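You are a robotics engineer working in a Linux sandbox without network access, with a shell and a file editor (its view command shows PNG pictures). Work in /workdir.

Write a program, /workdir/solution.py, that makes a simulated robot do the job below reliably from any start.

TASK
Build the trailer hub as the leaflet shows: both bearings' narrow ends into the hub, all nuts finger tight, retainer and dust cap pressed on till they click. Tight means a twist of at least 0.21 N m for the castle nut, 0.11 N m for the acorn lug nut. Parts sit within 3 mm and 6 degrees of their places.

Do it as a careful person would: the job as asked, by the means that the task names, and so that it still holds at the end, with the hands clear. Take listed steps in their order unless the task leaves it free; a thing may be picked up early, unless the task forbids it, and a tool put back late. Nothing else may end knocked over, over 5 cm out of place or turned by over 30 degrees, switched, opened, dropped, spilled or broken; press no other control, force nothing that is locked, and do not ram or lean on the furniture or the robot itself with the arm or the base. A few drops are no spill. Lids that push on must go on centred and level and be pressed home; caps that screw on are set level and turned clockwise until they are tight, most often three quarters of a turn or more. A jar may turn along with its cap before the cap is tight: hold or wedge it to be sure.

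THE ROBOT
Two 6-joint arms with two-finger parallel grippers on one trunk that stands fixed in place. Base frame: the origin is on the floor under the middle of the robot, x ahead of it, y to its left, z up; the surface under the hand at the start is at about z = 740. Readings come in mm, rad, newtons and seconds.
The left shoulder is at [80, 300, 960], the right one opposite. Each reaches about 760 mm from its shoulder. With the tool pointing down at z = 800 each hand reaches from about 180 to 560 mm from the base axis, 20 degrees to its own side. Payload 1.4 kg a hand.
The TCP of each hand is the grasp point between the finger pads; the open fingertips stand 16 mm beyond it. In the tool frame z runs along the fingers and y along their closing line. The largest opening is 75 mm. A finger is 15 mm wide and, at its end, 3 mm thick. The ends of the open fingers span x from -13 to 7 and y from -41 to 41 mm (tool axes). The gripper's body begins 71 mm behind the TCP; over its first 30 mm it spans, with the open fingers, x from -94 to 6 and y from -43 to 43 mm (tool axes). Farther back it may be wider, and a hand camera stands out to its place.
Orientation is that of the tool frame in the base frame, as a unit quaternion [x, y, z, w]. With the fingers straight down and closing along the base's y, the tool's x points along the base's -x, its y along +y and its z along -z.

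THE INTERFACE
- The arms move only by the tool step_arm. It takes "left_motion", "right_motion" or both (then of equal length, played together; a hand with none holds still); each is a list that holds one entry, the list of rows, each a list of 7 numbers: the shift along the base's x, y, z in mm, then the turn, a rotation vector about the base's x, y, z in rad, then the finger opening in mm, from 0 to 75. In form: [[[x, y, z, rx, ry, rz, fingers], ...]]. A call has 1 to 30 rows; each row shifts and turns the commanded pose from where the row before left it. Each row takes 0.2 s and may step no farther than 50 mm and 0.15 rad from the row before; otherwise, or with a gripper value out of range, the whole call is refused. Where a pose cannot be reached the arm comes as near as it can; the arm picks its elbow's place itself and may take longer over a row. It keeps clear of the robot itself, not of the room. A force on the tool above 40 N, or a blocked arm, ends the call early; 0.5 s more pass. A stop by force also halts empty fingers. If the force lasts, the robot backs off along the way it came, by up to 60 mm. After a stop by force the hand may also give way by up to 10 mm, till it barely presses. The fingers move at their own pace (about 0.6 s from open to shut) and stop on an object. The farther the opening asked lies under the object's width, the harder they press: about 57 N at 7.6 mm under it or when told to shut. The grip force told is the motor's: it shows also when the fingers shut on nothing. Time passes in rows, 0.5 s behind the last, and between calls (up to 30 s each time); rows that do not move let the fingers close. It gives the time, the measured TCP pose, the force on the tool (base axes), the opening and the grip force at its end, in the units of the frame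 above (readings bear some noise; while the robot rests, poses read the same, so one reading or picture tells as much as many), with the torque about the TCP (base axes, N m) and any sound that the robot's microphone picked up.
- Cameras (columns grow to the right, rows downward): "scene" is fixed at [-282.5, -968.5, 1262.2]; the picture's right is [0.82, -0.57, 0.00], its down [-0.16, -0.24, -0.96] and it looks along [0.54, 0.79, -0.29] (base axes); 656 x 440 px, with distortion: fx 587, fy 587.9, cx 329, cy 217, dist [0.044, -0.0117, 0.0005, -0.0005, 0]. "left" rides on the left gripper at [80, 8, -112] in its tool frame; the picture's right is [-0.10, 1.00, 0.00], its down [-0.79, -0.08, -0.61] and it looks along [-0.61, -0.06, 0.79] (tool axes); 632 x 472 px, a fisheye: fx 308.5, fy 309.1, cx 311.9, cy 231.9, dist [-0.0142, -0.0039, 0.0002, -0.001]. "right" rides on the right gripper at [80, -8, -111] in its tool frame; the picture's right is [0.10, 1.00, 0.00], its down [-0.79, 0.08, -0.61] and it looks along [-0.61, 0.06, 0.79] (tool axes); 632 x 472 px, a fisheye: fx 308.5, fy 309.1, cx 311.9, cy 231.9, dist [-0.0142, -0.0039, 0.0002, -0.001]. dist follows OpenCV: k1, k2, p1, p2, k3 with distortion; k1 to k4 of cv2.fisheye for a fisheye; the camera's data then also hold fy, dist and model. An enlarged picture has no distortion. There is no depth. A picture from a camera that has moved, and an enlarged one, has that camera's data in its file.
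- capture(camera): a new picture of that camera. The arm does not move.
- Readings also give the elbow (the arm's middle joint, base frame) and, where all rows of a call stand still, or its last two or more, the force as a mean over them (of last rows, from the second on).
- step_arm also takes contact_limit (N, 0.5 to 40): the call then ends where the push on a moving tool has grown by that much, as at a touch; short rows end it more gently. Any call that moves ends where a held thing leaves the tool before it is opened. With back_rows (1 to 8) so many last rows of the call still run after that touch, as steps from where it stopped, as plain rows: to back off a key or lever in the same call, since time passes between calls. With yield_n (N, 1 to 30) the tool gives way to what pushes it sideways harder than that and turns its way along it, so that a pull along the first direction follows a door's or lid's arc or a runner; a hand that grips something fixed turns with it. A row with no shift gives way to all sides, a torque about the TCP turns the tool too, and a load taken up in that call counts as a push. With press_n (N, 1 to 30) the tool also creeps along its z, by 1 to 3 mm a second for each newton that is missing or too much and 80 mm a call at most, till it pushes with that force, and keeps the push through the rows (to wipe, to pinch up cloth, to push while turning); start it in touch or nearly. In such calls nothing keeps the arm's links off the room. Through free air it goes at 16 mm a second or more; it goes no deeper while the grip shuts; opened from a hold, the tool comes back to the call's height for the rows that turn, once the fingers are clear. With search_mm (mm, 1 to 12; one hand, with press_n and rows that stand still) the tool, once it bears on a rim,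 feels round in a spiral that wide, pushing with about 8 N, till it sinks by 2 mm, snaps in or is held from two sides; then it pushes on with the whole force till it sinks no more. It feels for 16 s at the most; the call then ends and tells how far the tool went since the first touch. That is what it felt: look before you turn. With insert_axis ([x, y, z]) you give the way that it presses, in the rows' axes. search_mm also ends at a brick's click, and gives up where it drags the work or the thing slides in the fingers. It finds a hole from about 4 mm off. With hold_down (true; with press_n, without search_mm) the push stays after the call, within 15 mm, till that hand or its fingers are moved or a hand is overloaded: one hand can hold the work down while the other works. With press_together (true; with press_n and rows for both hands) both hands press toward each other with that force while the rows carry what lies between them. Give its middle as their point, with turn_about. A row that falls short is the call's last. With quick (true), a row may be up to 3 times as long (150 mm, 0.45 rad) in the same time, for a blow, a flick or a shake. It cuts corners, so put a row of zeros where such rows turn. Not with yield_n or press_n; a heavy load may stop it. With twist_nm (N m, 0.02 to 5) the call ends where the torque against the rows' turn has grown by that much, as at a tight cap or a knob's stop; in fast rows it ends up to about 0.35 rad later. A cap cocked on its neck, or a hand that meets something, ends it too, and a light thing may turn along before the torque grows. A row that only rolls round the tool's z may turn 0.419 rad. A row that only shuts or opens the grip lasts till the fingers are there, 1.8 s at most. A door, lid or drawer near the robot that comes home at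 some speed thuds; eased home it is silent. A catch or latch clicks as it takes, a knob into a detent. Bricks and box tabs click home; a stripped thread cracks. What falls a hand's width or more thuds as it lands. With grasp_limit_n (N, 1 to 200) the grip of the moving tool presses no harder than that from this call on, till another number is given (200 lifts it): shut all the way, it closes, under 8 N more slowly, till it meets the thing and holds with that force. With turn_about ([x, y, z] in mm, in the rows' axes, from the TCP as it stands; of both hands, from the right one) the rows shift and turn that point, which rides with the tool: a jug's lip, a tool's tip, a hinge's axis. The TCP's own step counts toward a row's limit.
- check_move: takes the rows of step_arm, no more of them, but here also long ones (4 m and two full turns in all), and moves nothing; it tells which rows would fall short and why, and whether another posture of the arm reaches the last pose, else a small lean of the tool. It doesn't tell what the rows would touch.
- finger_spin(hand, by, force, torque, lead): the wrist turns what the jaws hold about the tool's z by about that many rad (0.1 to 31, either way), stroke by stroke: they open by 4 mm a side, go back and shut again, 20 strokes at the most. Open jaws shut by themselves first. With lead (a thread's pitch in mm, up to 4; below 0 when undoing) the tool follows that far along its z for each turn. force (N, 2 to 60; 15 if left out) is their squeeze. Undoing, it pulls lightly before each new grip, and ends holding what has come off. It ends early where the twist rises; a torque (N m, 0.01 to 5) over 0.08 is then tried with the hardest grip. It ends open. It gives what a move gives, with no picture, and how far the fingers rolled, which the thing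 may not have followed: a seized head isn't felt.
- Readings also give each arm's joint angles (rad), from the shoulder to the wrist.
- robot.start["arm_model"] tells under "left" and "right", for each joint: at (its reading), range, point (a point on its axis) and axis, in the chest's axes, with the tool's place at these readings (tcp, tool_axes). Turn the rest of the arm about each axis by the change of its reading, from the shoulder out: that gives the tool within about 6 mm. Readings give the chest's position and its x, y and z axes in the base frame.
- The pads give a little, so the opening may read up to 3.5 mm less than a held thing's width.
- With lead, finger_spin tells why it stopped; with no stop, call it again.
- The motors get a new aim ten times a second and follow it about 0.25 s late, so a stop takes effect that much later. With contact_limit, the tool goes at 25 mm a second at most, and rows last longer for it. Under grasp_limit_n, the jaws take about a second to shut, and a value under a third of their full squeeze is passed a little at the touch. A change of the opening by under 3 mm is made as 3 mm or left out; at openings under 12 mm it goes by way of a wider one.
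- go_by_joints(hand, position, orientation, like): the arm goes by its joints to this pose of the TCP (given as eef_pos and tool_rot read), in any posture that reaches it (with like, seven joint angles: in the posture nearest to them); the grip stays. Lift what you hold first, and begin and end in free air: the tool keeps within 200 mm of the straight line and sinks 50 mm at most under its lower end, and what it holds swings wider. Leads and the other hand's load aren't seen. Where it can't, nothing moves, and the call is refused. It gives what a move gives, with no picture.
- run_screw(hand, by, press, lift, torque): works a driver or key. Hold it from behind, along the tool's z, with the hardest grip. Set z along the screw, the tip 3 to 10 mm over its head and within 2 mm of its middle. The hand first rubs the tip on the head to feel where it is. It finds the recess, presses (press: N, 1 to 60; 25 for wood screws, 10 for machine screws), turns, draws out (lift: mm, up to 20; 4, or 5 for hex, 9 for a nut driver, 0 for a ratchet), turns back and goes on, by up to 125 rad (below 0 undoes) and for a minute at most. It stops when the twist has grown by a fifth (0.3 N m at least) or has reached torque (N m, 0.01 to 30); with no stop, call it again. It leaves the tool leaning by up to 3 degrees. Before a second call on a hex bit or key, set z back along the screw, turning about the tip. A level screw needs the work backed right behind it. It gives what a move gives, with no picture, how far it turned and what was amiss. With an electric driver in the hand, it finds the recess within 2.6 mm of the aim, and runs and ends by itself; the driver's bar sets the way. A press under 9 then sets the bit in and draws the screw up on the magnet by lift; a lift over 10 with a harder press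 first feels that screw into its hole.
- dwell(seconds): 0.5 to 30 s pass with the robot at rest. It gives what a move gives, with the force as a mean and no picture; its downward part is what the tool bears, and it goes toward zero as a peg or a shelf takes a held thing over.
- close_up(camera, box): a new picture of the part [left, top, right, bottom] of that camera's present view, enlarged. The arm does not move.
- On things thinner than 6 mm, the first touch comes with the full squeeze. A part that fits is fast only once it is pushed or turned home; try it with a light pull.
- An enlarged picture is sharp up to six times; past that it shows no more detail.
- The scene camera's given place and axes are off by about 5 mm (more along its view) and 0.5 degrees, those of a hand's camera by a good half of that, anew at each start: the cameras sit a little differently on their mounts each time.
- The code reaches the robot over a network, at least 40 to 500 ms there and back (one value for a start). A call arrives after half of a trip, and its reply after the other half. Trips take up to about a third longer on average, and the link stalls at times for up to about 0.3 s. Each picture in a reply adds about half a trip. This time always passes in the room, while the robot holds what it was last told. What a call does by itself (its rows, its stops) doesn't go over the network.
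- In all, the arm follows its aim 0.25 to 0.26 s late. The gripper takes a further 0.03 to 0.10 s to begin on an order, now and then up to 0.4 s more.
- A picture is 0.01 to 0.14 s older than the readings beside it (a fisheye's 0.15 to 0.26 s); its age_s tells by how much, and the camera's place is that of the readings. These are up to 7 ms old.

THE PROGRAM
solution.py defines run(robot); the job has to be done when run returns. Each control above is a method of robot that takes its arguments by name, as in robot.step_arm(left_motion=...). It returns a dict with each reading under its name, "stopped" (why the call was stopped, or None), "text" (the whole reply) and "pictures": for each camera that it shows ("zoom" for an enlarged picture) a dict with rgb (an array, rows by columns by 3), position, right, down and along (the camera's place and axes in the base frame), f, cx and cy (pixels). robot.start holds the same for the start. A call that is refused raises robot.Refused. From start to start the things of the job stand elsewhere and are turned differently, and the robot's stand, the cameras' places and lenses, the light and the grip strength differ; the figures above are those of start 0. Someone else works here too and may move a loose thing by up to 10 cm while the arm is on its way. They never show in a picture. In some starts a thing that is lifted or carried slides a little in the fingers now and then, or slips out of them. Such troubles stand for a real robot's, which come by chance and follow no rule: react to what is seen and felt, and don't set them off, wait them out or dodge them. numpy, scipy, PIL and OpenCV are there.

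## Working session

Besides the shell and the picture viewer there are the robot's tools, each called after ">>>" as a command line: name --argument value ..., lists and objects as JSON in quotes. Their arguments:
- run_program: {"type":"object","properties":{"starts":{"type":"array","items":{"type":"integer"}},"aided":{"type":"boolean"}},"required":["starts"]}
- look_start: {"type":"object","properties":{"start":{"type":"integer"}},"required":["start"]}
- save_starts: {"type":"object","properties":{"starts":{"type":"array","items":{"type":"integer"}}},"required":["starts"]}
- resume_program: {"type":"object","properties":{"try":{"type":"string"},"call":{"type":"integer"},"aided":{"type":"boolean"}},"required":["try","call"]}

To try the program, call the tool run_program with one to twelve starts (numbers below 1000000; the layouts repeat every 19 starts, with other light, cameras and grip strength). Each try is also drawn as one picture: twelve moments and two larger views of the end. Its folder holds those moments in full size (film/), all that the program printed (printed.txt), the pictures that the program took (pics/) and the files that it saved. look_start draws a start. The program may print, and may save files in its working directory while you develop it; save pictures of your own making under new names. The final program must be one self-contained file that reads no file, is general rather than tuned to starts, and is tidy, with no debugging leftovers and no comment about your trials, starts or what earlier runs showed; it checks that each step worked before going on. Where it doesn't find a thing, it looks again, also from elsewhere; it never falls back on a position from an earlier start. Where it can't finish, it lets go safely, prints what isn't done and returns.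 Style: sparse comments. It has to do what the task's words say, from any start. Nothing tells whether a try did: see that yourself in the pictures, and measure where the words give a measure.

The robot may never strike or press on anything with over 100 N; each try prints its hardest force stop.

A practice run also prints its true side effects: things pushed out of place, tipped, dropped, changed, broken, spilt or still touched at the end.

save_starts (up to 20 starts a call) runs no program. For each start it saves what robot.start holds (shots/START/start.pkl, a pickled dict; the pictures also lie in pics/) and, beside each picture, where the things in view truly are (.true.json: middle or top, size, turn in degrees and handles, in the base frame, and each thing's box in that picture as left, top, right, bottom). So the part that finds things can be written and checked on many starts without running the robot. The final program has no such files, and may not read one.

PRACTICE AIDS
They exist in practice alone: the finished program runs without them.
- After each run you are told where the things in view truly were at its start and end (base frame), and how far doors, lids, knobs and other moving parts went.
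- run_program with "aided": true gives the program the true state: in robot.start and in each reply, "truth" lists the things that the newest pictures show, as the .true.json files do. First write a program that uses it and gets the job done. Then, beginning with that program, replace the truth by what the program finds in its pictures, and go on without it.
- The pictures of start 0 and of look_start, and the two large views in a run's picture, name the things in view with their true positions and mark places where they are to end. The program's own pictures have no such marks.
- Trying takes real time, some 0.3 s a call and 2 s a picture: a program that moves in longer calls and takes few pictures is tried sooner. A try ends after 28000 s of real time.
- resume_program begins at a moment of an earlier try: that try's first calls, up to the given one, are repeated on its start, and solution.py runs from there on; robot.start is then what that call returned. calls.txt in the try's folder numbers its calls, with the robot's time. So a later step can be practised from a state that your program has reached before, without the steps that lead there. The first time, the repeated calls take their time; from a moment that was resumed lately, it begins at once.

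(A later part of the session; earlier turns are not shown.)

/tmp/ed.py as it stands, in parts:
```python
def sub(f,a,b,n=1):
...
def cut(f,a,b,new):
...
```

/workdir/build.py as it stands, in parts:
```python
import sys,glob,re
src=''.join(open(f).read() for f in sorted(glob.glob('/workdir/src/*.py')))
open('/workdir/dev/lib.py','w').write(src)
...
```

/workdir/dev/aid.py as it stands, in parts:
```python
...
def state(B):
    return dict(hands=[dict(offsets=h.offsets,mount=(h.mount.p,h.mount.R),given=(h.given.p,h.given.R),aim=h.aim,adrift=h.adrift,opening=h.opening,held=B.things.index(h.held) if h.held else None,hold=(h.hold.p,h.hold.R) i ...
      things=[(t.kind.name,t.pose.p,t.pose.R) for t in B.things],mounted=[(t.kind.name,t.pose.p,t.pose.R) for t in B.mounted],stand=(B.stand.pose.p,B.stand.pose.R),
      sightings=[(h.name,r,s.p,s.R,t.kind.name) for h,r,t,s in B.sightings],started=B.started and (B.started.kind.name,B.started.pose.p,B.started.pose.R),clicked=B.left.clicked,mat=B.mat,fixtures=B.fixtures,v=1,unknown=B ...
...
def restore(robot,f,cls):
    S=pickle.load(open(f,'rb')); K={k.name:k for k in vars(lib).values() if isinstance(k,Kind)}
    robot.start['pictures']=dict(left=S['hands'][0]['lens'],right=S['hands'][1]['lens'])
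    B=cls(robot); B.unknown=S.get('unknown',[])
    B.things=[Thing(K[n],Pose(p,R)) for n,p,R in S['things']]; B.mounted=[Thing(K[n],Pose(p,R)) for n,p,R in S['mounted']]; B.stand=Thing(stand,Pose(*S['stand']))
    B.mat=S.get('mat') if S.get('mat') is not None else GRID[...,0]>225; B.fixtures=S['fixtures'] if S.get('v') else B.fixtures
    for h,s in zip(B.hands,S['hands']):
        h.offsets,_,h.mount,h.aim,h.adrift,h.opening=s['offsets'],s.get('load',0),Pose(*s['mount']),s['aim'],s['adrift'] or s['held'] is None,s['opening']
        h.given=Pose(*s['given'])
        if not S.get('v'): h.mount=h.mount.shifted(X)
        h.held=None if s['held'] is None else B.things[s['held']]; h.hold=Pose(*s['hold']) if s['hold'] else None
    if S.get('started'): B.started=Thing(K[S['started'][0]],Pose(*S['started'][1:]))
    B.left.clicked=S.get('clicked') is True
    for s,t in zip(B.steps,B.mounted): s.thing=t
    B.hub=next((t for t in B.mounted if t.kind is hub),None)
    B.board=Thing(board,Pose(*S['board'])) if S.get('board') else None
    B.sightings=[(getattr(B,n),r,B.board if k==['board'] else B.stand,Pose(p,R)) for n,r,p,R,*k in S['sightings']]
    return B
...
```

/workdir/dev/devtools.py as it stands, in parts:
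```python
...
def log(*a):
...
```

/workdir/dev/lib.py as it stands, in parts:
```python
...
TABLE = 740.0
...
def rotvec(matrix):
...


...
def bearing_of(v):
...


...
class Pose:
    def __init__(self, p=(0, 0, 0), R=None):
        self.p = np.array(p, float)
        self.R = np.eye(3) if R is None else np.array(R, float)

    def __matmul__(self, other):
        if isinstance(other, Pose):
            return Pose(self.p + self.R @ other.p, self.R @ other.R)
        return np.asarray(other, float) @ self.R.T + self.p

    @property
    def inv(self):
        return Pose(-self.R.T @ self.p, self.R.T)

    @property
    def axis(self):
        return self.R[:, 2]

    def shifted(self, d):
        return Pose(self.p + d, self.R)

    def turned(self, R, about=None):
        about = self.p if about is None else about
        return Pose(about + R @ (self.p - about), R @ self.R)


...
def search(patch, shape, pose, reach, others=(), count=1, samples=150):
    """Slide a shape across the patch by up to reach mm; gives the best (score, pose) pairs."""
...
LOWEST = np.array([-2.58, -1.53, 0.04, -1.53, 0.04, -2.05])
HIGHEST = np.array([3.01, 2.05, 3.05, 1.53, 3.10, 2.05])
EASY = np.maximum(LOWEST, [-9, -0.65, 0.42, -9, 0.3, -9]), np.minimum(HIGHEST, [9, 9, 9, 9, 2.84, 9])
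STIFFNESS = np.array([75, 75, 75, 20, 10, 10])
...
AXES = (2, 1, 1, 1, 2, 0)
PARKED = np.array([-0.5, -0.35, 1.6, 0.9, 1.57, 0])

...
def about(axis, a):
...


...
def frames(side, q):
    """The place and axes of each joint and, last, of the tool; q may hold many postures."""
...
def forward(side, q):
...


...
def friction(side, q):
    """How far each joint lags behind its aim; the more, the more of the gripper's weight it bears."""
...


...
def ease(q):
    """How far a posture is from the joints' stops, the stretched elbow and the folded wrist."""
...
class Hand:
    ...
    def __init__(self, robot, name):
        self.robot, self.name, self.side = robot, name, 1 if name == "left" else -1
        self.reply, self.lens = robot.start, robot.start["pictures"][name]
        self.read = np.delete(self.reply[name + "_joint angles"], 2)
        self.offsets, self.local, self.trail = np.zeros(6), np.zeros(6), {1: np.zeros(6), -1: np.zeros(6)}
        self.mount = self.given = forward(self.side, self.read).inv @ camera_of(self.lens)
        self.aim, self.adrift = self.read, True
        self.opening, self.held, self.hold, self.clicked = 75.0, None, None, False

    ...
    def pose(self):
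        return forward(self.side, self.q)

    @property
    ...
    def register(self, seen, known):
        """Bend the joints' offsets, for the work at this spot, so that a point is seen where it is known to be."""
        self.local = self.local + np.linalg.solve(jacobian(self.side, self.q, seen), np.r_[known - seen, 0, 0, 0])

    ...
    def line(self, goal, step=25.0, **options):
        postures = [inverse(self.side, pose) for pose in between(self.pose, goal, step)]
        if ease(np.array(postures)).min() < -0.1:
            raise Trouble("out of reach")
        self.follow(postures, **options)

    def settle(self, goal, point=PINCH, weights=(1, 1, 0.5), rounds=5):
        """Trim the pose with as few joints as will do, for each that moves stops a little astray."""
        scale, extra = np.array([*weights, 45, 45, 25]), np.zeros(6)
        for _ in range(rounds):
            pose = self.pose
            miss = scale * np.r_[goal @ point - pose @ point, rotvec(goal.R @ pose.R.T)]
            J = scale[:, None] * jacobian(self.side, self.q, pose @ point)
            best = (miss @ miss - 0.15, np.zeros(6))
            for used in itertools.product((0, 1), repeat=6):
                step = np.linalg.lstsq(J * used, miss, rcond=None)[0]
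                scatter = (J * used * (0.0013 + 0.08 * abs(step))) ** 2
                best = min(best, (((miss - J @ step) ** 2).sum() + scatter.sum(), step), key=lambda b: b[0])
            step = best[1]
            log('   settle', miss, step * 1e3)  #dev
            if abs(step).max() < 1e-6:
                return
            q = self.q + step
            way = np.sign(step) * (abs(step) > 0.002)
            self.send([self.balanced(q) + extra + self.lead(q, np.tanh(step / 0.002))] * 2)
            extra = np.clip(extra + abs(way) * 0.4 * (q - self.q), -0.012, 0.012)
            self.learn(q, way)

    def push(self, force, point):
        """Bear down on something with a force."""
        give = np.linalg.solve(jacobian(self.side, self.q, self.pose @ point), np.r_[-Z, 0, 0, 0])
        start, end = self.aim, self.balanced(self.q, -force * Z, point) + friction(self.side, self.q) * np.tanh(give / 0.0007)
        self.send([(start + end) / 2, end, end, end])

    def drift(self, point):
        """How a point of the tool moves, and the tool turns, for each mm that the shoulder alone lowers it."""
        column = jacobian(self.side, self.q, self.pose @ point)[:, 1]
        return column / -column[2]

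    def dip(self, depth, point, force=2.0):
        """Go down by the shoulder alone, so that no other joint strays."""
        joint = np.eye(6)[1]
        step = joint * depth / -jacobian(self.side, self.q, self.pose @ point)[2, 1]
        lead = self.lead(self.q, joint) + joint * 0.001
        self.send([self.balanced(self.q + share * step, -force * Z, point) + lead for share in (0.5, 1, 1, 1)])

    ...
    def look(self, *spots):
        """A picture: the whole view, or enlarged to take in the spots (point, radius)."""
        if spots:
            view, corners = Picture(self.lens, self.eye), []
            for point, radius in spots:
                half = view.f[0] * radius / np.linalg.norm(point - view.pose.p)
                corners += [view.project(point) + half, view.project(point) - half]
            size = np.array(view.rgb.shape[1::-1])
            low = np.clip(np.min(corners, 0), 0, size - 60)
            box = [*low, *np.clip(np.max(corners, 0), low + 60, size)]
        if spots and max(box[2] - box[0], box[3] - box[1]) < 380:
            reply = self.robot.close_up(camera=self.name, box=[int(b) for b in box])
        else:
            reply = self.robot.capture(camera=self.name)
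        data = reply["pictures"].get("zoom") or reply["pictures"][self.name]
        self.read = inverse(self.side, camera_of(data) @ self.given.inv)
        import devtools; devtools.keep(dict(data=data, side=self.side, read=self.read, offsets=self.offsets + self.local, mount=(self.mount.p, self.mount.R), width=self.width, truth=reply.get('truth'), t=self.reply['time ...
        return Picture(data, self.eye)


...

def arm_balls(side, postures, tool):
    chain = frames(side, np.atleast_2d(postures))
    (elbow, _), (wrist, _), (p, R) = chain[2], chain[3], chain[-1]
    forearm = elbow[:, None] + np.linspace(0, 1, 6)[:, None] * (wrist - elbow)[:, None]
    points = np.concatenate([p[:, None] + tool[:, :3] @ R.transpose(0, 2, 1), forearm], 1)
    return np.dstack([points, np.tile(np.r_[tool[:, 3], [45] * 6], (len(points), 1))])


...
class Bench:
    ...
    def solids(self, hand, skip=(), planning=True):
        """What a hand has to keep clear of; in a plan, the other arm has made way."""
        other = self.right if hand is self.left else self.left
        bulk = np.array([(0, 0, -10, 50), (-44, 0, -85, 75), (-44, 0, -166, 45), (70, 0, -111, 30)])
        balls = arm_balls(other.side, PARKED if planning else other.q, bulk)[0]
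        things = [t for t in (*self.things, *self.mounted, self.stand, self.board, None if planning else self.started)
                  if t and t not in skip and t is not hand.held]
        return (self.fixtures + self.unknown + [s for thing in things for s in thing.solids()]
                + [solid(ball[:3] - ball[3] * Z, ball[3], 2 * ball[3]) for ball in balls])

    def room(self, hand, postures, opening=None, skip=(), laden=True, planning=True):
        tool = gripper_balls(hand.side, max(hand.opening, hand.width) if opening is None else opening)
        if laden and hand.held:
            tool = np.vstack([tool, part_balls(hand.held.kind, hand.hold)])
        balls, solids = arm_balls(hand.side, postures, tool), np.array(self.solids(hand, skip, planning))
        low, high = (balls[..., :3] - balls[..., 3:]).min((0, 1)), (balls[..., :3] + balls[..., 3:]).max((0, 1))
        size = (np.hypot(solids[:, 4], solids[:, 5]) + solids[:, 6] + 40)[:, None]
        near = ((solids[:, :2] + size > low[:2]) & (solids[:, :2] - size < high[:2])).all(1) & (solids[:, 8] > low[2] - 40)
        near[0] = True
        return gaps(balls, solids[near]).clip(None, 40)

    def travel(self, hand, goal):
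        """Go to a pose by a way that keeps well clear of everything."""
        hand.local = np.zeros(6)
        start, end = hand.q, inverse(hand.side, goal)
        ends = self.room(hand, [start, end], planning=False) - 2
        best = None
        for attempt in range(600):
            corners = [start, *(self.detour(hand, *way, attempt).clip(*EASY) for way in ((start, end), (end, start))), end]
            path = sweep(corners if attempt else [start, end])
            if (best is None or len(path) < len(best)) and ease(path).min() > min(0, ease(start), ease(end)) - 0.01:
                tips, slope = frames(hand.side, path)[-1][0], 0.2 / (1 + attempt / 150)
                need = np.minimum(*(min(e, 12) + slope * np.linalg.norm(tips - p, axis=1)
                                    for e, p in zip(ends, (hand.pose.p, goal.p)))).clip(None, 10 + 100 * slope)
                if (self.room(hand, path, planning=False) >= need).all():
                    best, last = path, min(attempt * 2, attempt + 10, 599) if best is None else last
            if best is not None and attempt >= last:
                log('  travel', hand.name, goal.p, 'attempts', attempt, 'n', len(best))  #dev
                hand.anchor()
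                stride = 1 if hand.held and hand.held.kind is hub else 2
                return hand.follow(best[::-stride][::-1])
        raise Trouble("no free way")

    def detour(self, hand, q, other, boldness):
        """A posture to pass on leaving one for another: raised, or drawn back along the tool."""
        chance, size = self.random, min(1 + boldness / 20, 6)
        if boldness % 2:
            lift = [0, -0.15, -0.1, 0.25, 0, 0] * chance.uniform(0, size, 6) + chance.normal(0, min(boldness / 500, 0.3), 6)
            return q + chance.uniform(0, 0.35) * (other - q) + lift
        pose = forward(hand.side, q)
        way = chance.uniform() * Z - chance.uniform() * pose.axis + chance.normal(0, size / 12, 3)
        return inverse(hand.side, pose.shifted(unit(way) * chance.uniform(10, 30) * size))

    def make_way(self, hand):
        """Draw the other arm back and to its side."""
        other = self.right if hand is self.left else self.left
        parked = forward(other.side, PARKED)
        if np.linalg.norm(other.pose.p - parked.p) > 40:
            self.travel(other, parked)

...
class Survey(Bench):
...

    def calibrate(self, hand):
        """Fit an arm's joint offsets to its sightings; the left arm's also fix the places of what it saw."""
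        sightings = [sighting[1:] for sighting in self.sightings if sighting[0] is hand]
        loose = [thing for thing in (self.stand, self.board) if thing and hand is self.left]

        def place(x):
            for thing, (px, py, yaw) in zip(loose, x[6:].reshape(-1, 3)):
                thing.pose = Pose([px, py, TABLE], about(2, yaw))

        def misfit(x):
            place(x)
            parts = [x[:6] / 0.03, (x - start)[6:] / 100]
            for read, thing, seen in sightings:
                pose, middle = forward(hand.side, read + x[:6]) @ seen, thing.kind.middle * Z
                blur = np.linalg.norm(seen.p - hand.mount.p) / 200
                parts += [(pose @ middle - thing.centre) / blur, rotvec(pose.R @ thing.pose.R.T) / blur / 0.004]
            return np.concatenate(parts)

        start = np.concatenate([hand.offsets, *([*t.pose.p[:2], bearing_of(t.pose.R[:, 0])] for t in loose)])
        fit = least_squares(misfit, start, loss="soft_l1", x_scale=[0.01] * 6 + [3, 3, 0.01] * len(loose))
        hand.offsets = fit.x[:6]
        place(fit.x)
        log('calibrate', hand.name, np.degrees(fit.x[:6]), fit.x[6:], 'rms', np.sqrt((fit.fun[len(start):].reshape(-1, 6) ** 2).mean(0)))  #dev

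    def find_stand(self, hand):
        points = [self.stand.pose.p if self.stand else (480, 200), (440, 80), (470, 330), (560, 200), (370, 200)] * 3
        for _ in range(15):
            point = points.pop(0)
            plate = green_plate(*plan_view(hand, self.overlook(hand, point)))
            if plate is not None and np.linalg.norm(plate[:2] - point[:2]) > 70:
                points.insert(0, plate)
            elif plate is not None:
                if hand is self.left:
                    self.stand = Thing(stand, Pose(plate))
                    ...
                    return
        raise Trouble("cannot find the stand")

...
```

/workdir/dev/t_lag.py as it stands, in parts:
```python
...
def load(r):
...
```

```bash
cd /workdir; cat dev/mv2.py | head -20; python3 dev/mv2.py 050_start69 405 412 | cut -c1-200; grep -A3 "408.8   align" runs/050_start69/log.txt | cut -c1-150;  python3 dev/mv2.py 050_start75 741 747 | cut -c1-200;  python3 dev/mv2.py 050_start63 584 588 | cut -c1-200; python3 dev/mv2.py 050_start58 376 386 | cut -c1-200
```

```text
import sys,glob,pickle; sys.path.insert(0,'/workdir/dev')
from lib import *
r=glob.glob('/workdir/runs/'+sys.argv[1]+'*')[0]; t0,t1=map(float,sys.argv[2:4]); f=open(r+'/moves.pkl','rb')
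while True:
    try: m=pickle.load(f)
    except EOFError: break
    if t0<=m['t']<=t1:
        s=m['side']; print('%.1f'%m['t'],'n',len(m['aims']),'at',forward(s,m['read']).p.round(1),'aim',(forward(s,m['aims'][-1]).p-forward(s,m['read']).p).round(1),'dq',((m['aims'][-1]-m['read'])*1e3).round(),'fr',(friction(s,m['read'])*1e3).round(),'F',m['force'].round(1))
408.8 n 20 at [496.1 203.6 909. ] aim [ 2.1  0.9 -5.6] dq [ -8.  24. -12.   4. -16.   8.] fr [ 5. 23. 16. 10. 13.  9.] F [-0.4 -0.6  0.3]
410.3 n 3 at [497.1 201.9 900.7] aim [ 0.1 -2.2 -9.1] dq [  0.  27.  -4.  -3. -14.   2.] fr [ 5. 23. 16. 10. 13.  9.] F [-0.2  0.   1.2]
411.3 n 2 at [500.4 201.8 901.6] aim [ 2.9 -0.1 11.8] dq [  0. -26.  -3.  -2.   0.   7.] fr [ 5. 23. 16. 10. 13.  9.] F [ 3.9  0.5 -0.9]
 408.8   align [-5.65  0.93  5.98] 0.96
 408.8      cmp grease seal rel [ -4.7    1.46 163.08] true [495.0, 202.0, 898.0] tilt 1 hub [([521.0, 452.0, 777.0], -180.0)] toolx [ 0.   -0.97  0.2
 410.3    settle [ 3.32 -0.14  0.96  0.01 -0.4   0.05] [  0.    -4.44   0.   -10.79   0.     8.42]
 411.3    settle [-0.15 -0.02  0.52  0.04  0.12 -0.19] [0. 0. 0. 0. 0. 0.]
741.2 n 3 at [ 602.6 -102.5  769.7] aim [ 0.3  0.7 -5.5] dq [  0.  -1.  29. -37.   8.  11.] fr [ 5. 33. 18. 17.  7.  9.] F [-1.8  1.5  0.2]
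742.7 n 3 at [ 601.3 -102.1  761.1] aim [ -2.7   0.2 -13.9] dq [  5.  13.  30. -42.  12.   1.] fr [ 5. 33. 18. 17.  7.  9.] F [-4.8  3.5  5.9]
743.7 n 2 at [ 611.5 -108.3  781.3] aim [-4.1  4.5 -9.9] dq [  0.  -6.  39. -11.   7.   0.] fr [ 5. 33. 18. 17.  7.  9.] F [-3.8  2.   0.4]
744.8 n 2 at [ 603.5 -102.9  767.5] aim [ -9.2   6.4 -16.2] dq [ 0. -3. 46.  1.  0.  9.] fr [ 5. 33. 18. 17.  7.  9.] F [ 1.3 -0.8  0.7]
745.8 n 2 at [ 603.3 -101.   761. ] aim [ -4.6   2.2 -12.9] dq [  2.  13.  14.  -6.  -1. -10.] fr [ 5. 33. 18. 17.  7.  9.] F [-5.6  3.8  2.3]
746.6 n 1 at [ 607.6 -104.3  771.2] aim [-3.4  2.6 -7.8] dq [ 0.  0. 21. -4.  0. -2.] fr [ 5. 33. 18. 17.  7.  9.] F [-4.1  3.3  1.5]
585.6 n 20 at [305.2 295.1 799.9] aim [2.  3.3 2.3] dq [ -3. -20.  13. -15.  17.  14.] fr [ 5. 12. 15. 11. 11.  9.] F [ 1.8 -0.8 -0.3]
587.6 n 4 at [307.6 296.  770.7] aim [-4.5  5.  -6.2] dq [ -7.  21.  11. -16.  19.   8.] fr [ 5. 13. 15. 11. 11.  9.] F [ 0.3 -0.4  3.1]
376.0 n 18 at [409.  163.8 792.8] aim [-3.3 -1.9 -6.7] dq [ 9. 14.  5. -9. -6. -8.] fr [ 5. 21. 15. 12. 20.  9.] F [-0.1  1.3  1.3]
378.9 n 3 at [416.2 155.5 771. ] aim [ 3.7 -4.  -2.5] dq [  7.  18. -18.  -8.  16.  -6.] fr [ 5. 21. 15. 12. 20.  9.] F [-2.1  1.8  1. ]
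380.8 n 4 at [418.2 154.2 763.3] aim [-1.4  0.9 -6.7] dq [  0.  26. -15.   7.   2.  15.] fr [ 5. 21. 15. 12. 20.  9.] F [-2.   2.9  2.3]
381.8 n 2 at [418.4 154.  762.6] aim [ -2.8   1.9 -11.6] dq [  0.  30.  -2. -15.   0.  16.] fr [ 5. 21. 15. 12. 20.  9.] F [-2.6  2.2  4.5]
382.9 n 2 at [418.4 154.  762.6] aim [ -4.1   2.8 -14.2] dq [  0.  38.  -3. -14.   0.  21.] fr [ 5. 21. 15. 12. 20.  9.] F [-2.5  1.4  6.4]
384.0 n 2 at [418.4 153.9 762.5] aim [ -5.4   3.8 -16.9] dq [  0.  46.  -3. -15.   0.  23.] fr [ 5. 21. 15. 12. 20.  9.] F [-2.3  0.9  7.9]
385.5 n 4 at [418.  154.4 762.4] aim [ -7.4   5.4 -18.4] dq [ 0. 51. -2. -5. -6.  3.] fr [ 5. 21. 15. 12. 20.  9.] F [-1.4  1.2  7.6]
```

```bash
cd /workdir; python3 - <<'E'
import pickle,glob,re,numpy as np,sys
sys.path.insert(0,'dev')
from lib import *
np.set_printoptions(precision=2,suppress=True,linewidth=200)
rows=[]
for r in glob.glob('runs/050*')+glob.glob('runs/049*'):
    f=open(r+'/moves.pkl','rb')
    try:
        while 1:
            m=pickle.load(f)
            if len(m['aims'])<=4 and not m['adrift'] and m['read'][2]<1.2:
                e=abs(m['aims'][-1]-m['read'])-friction(m['side'],m['read'])
                rows.append([m['read'][2],e[2]*1e3,e[3]*1e3])
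    except EOFError: pass
a=np.array(rows)
for lo,hi in zip([.3,.5,.55,.6,.65,.7,.75,.8,.9,1],[.5,.55,.6,.65,.7,.75,.8,.9,1,1.2]):
    b=a[(a[:,0]>=lo)&(a[:,0]<hi)]
    if len(b): print(lo,len(b),'J3 excess>10: %.2f'%(b[:,1]>10).mean(),'J4: %.2f'%(b[:,2]>12).mean())
S={}
for r in glob.glob('runs/050*')+glob.glob('runs/049*'):
    for l in open(r+'/log.txt'):
        m=re.search(r'inspect (.*) height (\S+) seat (\S+) \[(.*)\] tilt (\S+) (\S+)',l)
        if m: p=np.array(m[4].split(),float); S.setdefault(m[1],[]).append([float(m[2])-float(m[3]),np.hypot(*p[:2]),float(m[5]),float(m[6])])
for k,v in S.items(): v=np.array(v); print(k,len(v),'dh',np.percentile(v[:,0],[0,10,50,90]),'off',np.percentile(v[:,1],[50,90,100]),'tilt',np.percentile(v[:,2],[50,90,100]),'score',np.percentile(v[:,3],[0,10,50]))
E
```

```text
0.3 12 J3 excess>10: 0.50 J4: 0.25
0.5 2 J3 excess>10: 0.50 J4: 0.50
0.55 9 J3 excess>10: 0.11 J4: 0.33
0.6 10 J3 excess>10: 0.30 J4: 0.10
0.65 28 J3 excess>10: 0.21 J4: 0.14
0.7 28 J3 excess>10: 0.25 J4: 0.21
0.75 61 J3 excess>10: 0.13 J4: 0.11
0.8 131 J3 excess>10: 0.11 J4: 0.12
0.9 176 J3 excess>10: 0.07 J4: 0.11
1 679 J3 excess>10: 0.08 J4: 0.06
grease seal 28 dh [0.36 1.05 1.78 4.48] off [0.44 4.1  4.68] tilt [ 1.13  5.86 11.2 ] score [0.4  0.55 0.81]
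inner bearing 34 dh [-0.5   0.38  2.96  8.63] off [1.29 4.05 4.58] tilt [3.85 4.63 5.3 ] score [0.45 0.48 0.55]
hub 17 dh [-0.13  0.75  1.63  1.96] off [1.37 2.46 3.59] tilt [0.14 0.36 0.37] score [0.81 0.82 0.83]
outer bearing 15 dh [-0.95 -0.8   0.46  0.8 ] off [1.06 2.13 2.27] tilt [0.15 0.31 0.39] score [0.57 0.66 0.71]
washer 17 dh [-3.28 -1.18  0.01  8.89] off [1.02 2.04 5.36] tilt [ 1.51  9.08 12.22] score [0.51 0.58 0.66]
castle nut 39 dh [-4.88 -0.44  1.86  6.12] off [1.32 2.34 3.72] tilt [0.57 0.94 2.56] score [0.44 0.58 0.65]
retainer 24 dh [0.04 0.21 1.28 2.55] off [0.7  1.56 1.86] tilt [0.79 1.18 1.67] score [0.67 0.71 0.75]
dust cap 30 dh [-0.38  0.34  0.66  1.98] off [0.63 1.14 1.26] tilt [0.21 0.68 1.14] score [0.64 0.7  0.74]
lug nut 44 dh [-0.09  0.5   2.71 10.55] off [0.85 1.91 2.96] tilt [1.   2.03 3.34] score [0.42 0.47 0.56]
```

```bash
cd /workdir; rm -rf /tmp/src_050; cp -r src /tmp/src_050; cat /tmp/ed.py; cat > /tmp/e1.py <<'E'
import sys,re; sys.path.insert(0,'/tmp')
from ed import *
A,R,J,S,K,F,N=['/workdir/src/'+n+'.py' for n in('4_arm','5_room','6_job','6b_survey','7_skills','8_fit','9_run')]
sub(A,"EASY = np.maximum(LOWEST, [-9, -0.65, 0.42, -9, 0.3, -9]), np.minimum(HIGHEST, [9, 9, 9, 9, 2.84, 9])",
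 "EASY = np.maximum(LOWEST, [-9, -0.65, 0.68, -1.48, 0.3, -9]), np.minimum(HIGHEST, [9, 9, 9, 1.48, 2.84, 9])")
sub(A,"PARKED = ","HOME = np.array([0, 0.46, 1.63, 1.04, 1.57, 0])\nPARKED = ")
sub(A,"""        self.offsets, self.local, self.trail = np.zeros(6), np.zeros(6), {1: np.zeros(6), -1: np.zeros(6)}
""","""        self.offsets, self.local, self.shift = np.zeros(6), np.zeros(6), np.zeros(3)
        self.trail = {1: np.zeros(6), -1: np.zeros(6)}
""")
sub(A,"""    @property
    def q(self):""","""    def forward(self, q):
        return forward(self.side, q).shifted(self.shift)

    def inverse(self, pose):
        return inverse(self.side, pose.shifted(-self.shift))

    def jacobian(self, point):
        return jacobian(self.side, self.q, self.pose @ point - self.shift)

    @property
    def q(self):""")
sub(A,"        return forward(self.side, self.q)\n","        return self.forward(self.q)\n")
sub(A,"np.linalg.solve(jacobian(self.side, self.q, seen), np.r_","np.linalg.solve(self.jacobian(self.pose.inv @ seen), np.r_")
sub(A,"postures = [inverse(self.side, pose) for","postures = [self.inverse(pose) for")
sub(A,"scale[:, None] * jacobian(self.side, self.q, pose @ point)","scale[:, None] * self.jacobian(point)")
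sub(A,"""                best = min(best, (((miss - J @ step) ** 2).sum() + scatter.sum(), step), key=lambda b: b[0])
""","""                if ease(self.q + step) > min(-0.08, ease(self.q)):
                    best = min(best, (((miss - J @ step) ** 2).sum() + scatter.sum(), step), key=lambda b: b[0])
""")
sub(A,"np.linalg.solve(jacobian(self.side, self.q, self.pose @ point), np.r_[-Z","np.linalg.solve(self.jacobian(point), np.r_[-Z")
sub(A,"column = jacobian(self.side, self.q, self.pose @ point)[:, 1]","column = self.jacobian(point)[:, 1]")
sub(A,"-jacobian(self.side, self.q, self.pose @ point)[2, 1]","-self.jacobian(point)[2, 1]")
sub(A,"offsets=self.offsets + self.local,","offsets=self.offsets + self.local, shift=self.shift, hold=self.held and (self.hold.p, self.hold.R),")
sub(R,"""def arm_balls(side, postures, tool):
    chain = frames(side, np.atleast_2d(postures))""","""def arm_balls(hand, postures, tool):
    chain = frames(hand.side, np.atleast_2d(postures))""")
sub(R,"np.dstack([points, np.tile","np.dstack([points + hand.shift, np.tile")
sub(J,"arm_balls(other.side,","arm_balls(other,"); sub(J,"arm_balls(hand.side,","arm_balls(hand,")
sub(J,"frames(hand.side, path)[-1][0],","frames(hand.side, path)[-1][0] + hand.shift,")
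sub(J,"forward(other.side, PARKED)","other.forward(PARKED)")
for f in (J,S,K,F,N):
    s=open(f).read(); s=s.replace("inverse(hand.side, ","hand.inverse(").replace("forward(hand.side, ","hand.forward("); open(f,'w').write(s)
cut(S,"    def calibrate(self, hand):","    def find_stand",'''    def calibrate(self, hand):
        """Fit an arm's joint offsets to its sightings; the left arm's also fix the places of what it saw."""
        sightings = [sighting[1:] for sighting in self.sightings if sighting[0] is hand]
        loose = [thing for thing in (self.stand, self.board) if thing and hand is self.left]
        start = np.concatenate([np.zeros(9), *([*t.pose.p[:2], bearing_of(t.pose.R[:, 0])] for t in loose)])
        doubt = np.array([0.006] * 3 + [0.05] * 3 + [3] * 3 + [100] * 3 * len(loose))

        def apply(x):
            # However the wrist is askew, the readings place the fingertips well near the home posture.
            hand.offsets, hand.shift = x[:6], x[6:9] + forward(hand.side, HOME).p - forward(hand.side, HOME + x[:6]).p
            for thing, (px, py, yaw) in zip(loose, x[9:].reshape(-1, 3)):
                thing.pose = Pose([px, py, TABLE], about(2, yaw))

        def misfit(x):
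            apply(x)
            parts = [(x - start) / doubt]
            for read, thing, seen in sightings:
                pose, middle = hand.forward(read + x[:6]) @ seen, thing.kind.middle * Z
                blur = np.linalg.norm(seen.p - hand.mount.p) / 200
                parts += [(pose @ middle - thing.centre) / blur, rotvec(pose.R @ thing.pose.R.T) / blur / 0.004]
            return np.concatenate(parts)

        fit = least_squares(misfit, start, loss="soft_l1", x_scale=[0.01] * 6 + [3] * 3 + [3, 3, 0.01] * len(loose))
        apply(fit.x)
        log('calibrate', hand.name, np.degrees(fit.x[:6]), fit.x[6:], 'rms', np.sqrt((fit.fun[len(start):].reshape(-1, 6) ** 2).mean(0)))  #dev

''')
sub('/workdir/dev/aid.py',"dict(offsets=h.offsets,","dict(offsets=h.offsets,shift=h.shift,")
sub('/workdir/dev/aid.py',"        h.given=Pose(*s['given'])","        h.given=Pose(*s['given']); h.shift=s.get('shift',np.zeros(3))")
E
python3 /tmp/e1.py; grep -n "hand.side\|other.side" src/*.py | cut -c1-150
```

```text
def sub(f,a,b,n=1):
    f='/workdir/'+f; s=open(f).read(); assert s.count(a)>=1,(f,a); open(f,'w').write(s.replace(a,b) if n==0 else s.replace(a,b,n))
def cut(f,a,b,new):
    f='/workdir/'+f; s=open(f).read(); i=s.index(a); j=s.index(b,i+1) if b else len(s); open(f,'w').write(s[:i]+new+s[j:])
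src/6_job.py:21:        balls = arm_balls(other.side, PARKED if planning else other.q, bulk)[0]
src/6_job.py:28:        tool = gripper_balls(hand.side, max(hand.opening, hand.width) if opening is None else opening)
src/6_job.py:31:        balls, solids = arm_balls(hand.side, postures, tool), np.array(self.solids(hand, skip, planning))
src/6_job.py:41:        start, end = hand.q, inverse(hand.side, goal)
src/6_job.py:48:                tips, slope = frames(hand.side, path)[-1][0], 0.2 / (1 + attempt / 150)
src/6_job.py:66:        pose = forward(hand.side, q)
src/6_job.py:68:        return inverse(hand.side, pose.shifted(unit(way) * chance.uniform(10, 30) * size))
src/6_job.py:73:        parked = forward(other.side, PARKED)
src/6b_survey.py:112:        q = inverse(hand.side, pose)
src/6b_survey.py:119:        ahead = bearing_of(point - shoulder(hand.side))
src/6b_survey.py:172:                pose, middle = forward(hand.side, read + x[:6]) @ seen, thing.kind.middle * Z
src/6b_survey.py:206:                    np.linalg.norm((inverse(hand.side, pose) - q) * [1, 2, 2, 1, 1, 0.4]) for q in seen)))
src/6b_survey.py:225:            picture.pose = forward(hand.side, read + hand.offsets) @ hand.mount
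src/6b_survey.py:234:            picture.pose = forward(hand.side, read + hand.offsets) @ hand.mount
src/6b_survey.py:400:        """Look over the table, from ever other sides, till every part is accounted for."""
src/7_skills.py:67:        ways = [way for way in ways if min(ease(inverse(hand.side, way[1].shifted(h * Z))) for h in (0, 45)) > 0.04]
src/7_skills.py:72:                tips = gripper_balls(hand.side, gape)[:12]
src/7_skills.py:76:                postures = np.array([[inverse(hand.side, tool.shifted(h * Z)) for h in (0, 10, 25, 45)] for tool in tools])
src/7_skills.py:169:        tips = tool @ gripper_balls(hand.side, hand.opening)[:6, :3]
src/7_skills.py:188:        rise = max(np.arange(rise, 0, -5), key=lambda h: ease(inverse(hand.side, hand.pose.shifted(h * Z))) > -0.08)
src/7_skills.py:239:            postures = np.array([inverse(hand.side, tool.shifted(h * Z)) for h in (2, 40)])
src/8_fit.py:85:        postures = np.array([[inverse(hand.side, tool) for tool in column] for column in tools])
src/8_fit.py:101:            eye = forward(hand.side, q[-1]) @ hand.mount.p
src/8_fit.py:103:                tool, cost = forward(hand.side, q[0]), comfort(q) + 0.3 * max(0, 3 - min(down, up))
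src/8_fit.py:106:                    cost += 0.6 * math.cos(5 * (bearing_of((tool @ hold).R[:, 0]) - bearing_of(tool.p - shoulder(hand.side))))
src/8_fit.py:151:            postures = np.array([inverse(hand.side, pose) for pose in poses])
src/8_fit.py:247:        postures = [inverse(hand.side, start.turned(about(2, -a), pivot).shifted(-a * step.pitch / 2 / np.pi * Z)) for a in angles]
src/8_fit.py:301:            hand.follow([inverse(hand.side, goal(short).turned(about(2, a - back), nut.pose.p)) for a in eased(back)],
src/8_fit.py:304:            self.travel(hand, max((goal(short).shifted(h * Z) for h in (20, 13, 6)), key=lambda pose: ease(inverse(hand.side, pose)) 
src/9_run.py:102:        ahead = bearing_of(point - shoulder(hand.side)) + (0, -0.6, 0.6, 0)[variant]Traceback (most recent call last):
  File "/tmp/e1.py", line 4, in <module>
    sub(A,"EASY = np.maximum(LOWEST, [-9, -0.65, 0.42, -9, 0.3, -9]), np.minimum(HIGHEST, [9, 9, 9, 9, 2.84, 9])",
    ~~~^^^^^^^^^^^^^^^^^^^^^^^^^^^^^^^^^^^^^^^^^^^^^^^^^^^^^^^^^^^^^^^^^^^^^^^^^^^^^^^^^^^^^^^^^^^^^^^^^^^^^^^^^^^
     "EASY = np.maximum(LOWEST, [-9, -0.65, 0.68, -1.48, 0.3, -9]), np.minimum(HIGHEST, [9, 9, 9, 1.48, 2.84, 9])")
     ^^^^^^^^^^^^^^^^^^^^^^^^^^^^^^^^^^^^^^^^^^^^^^^^^^^^^^^^^^^^^^^^^^^^^^^^^^^^^^^^^^^^^^^^^^^^^^^^^^^^^^^^^^^^^^
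  File "/tmp/ed.py", line 2, in sub
    f='/workdir/'+f; s=open(f).read(); assert s.count(a)>=1,(f,a); open(f,'w').write(s.replace(a,b) if n==0 else s.replace(a,b,n))
                       ~~~~^^^
FileNotFoundError: [Errno 2] No such file or directory: '/workdir//workdir/src/4_arm.py'
```

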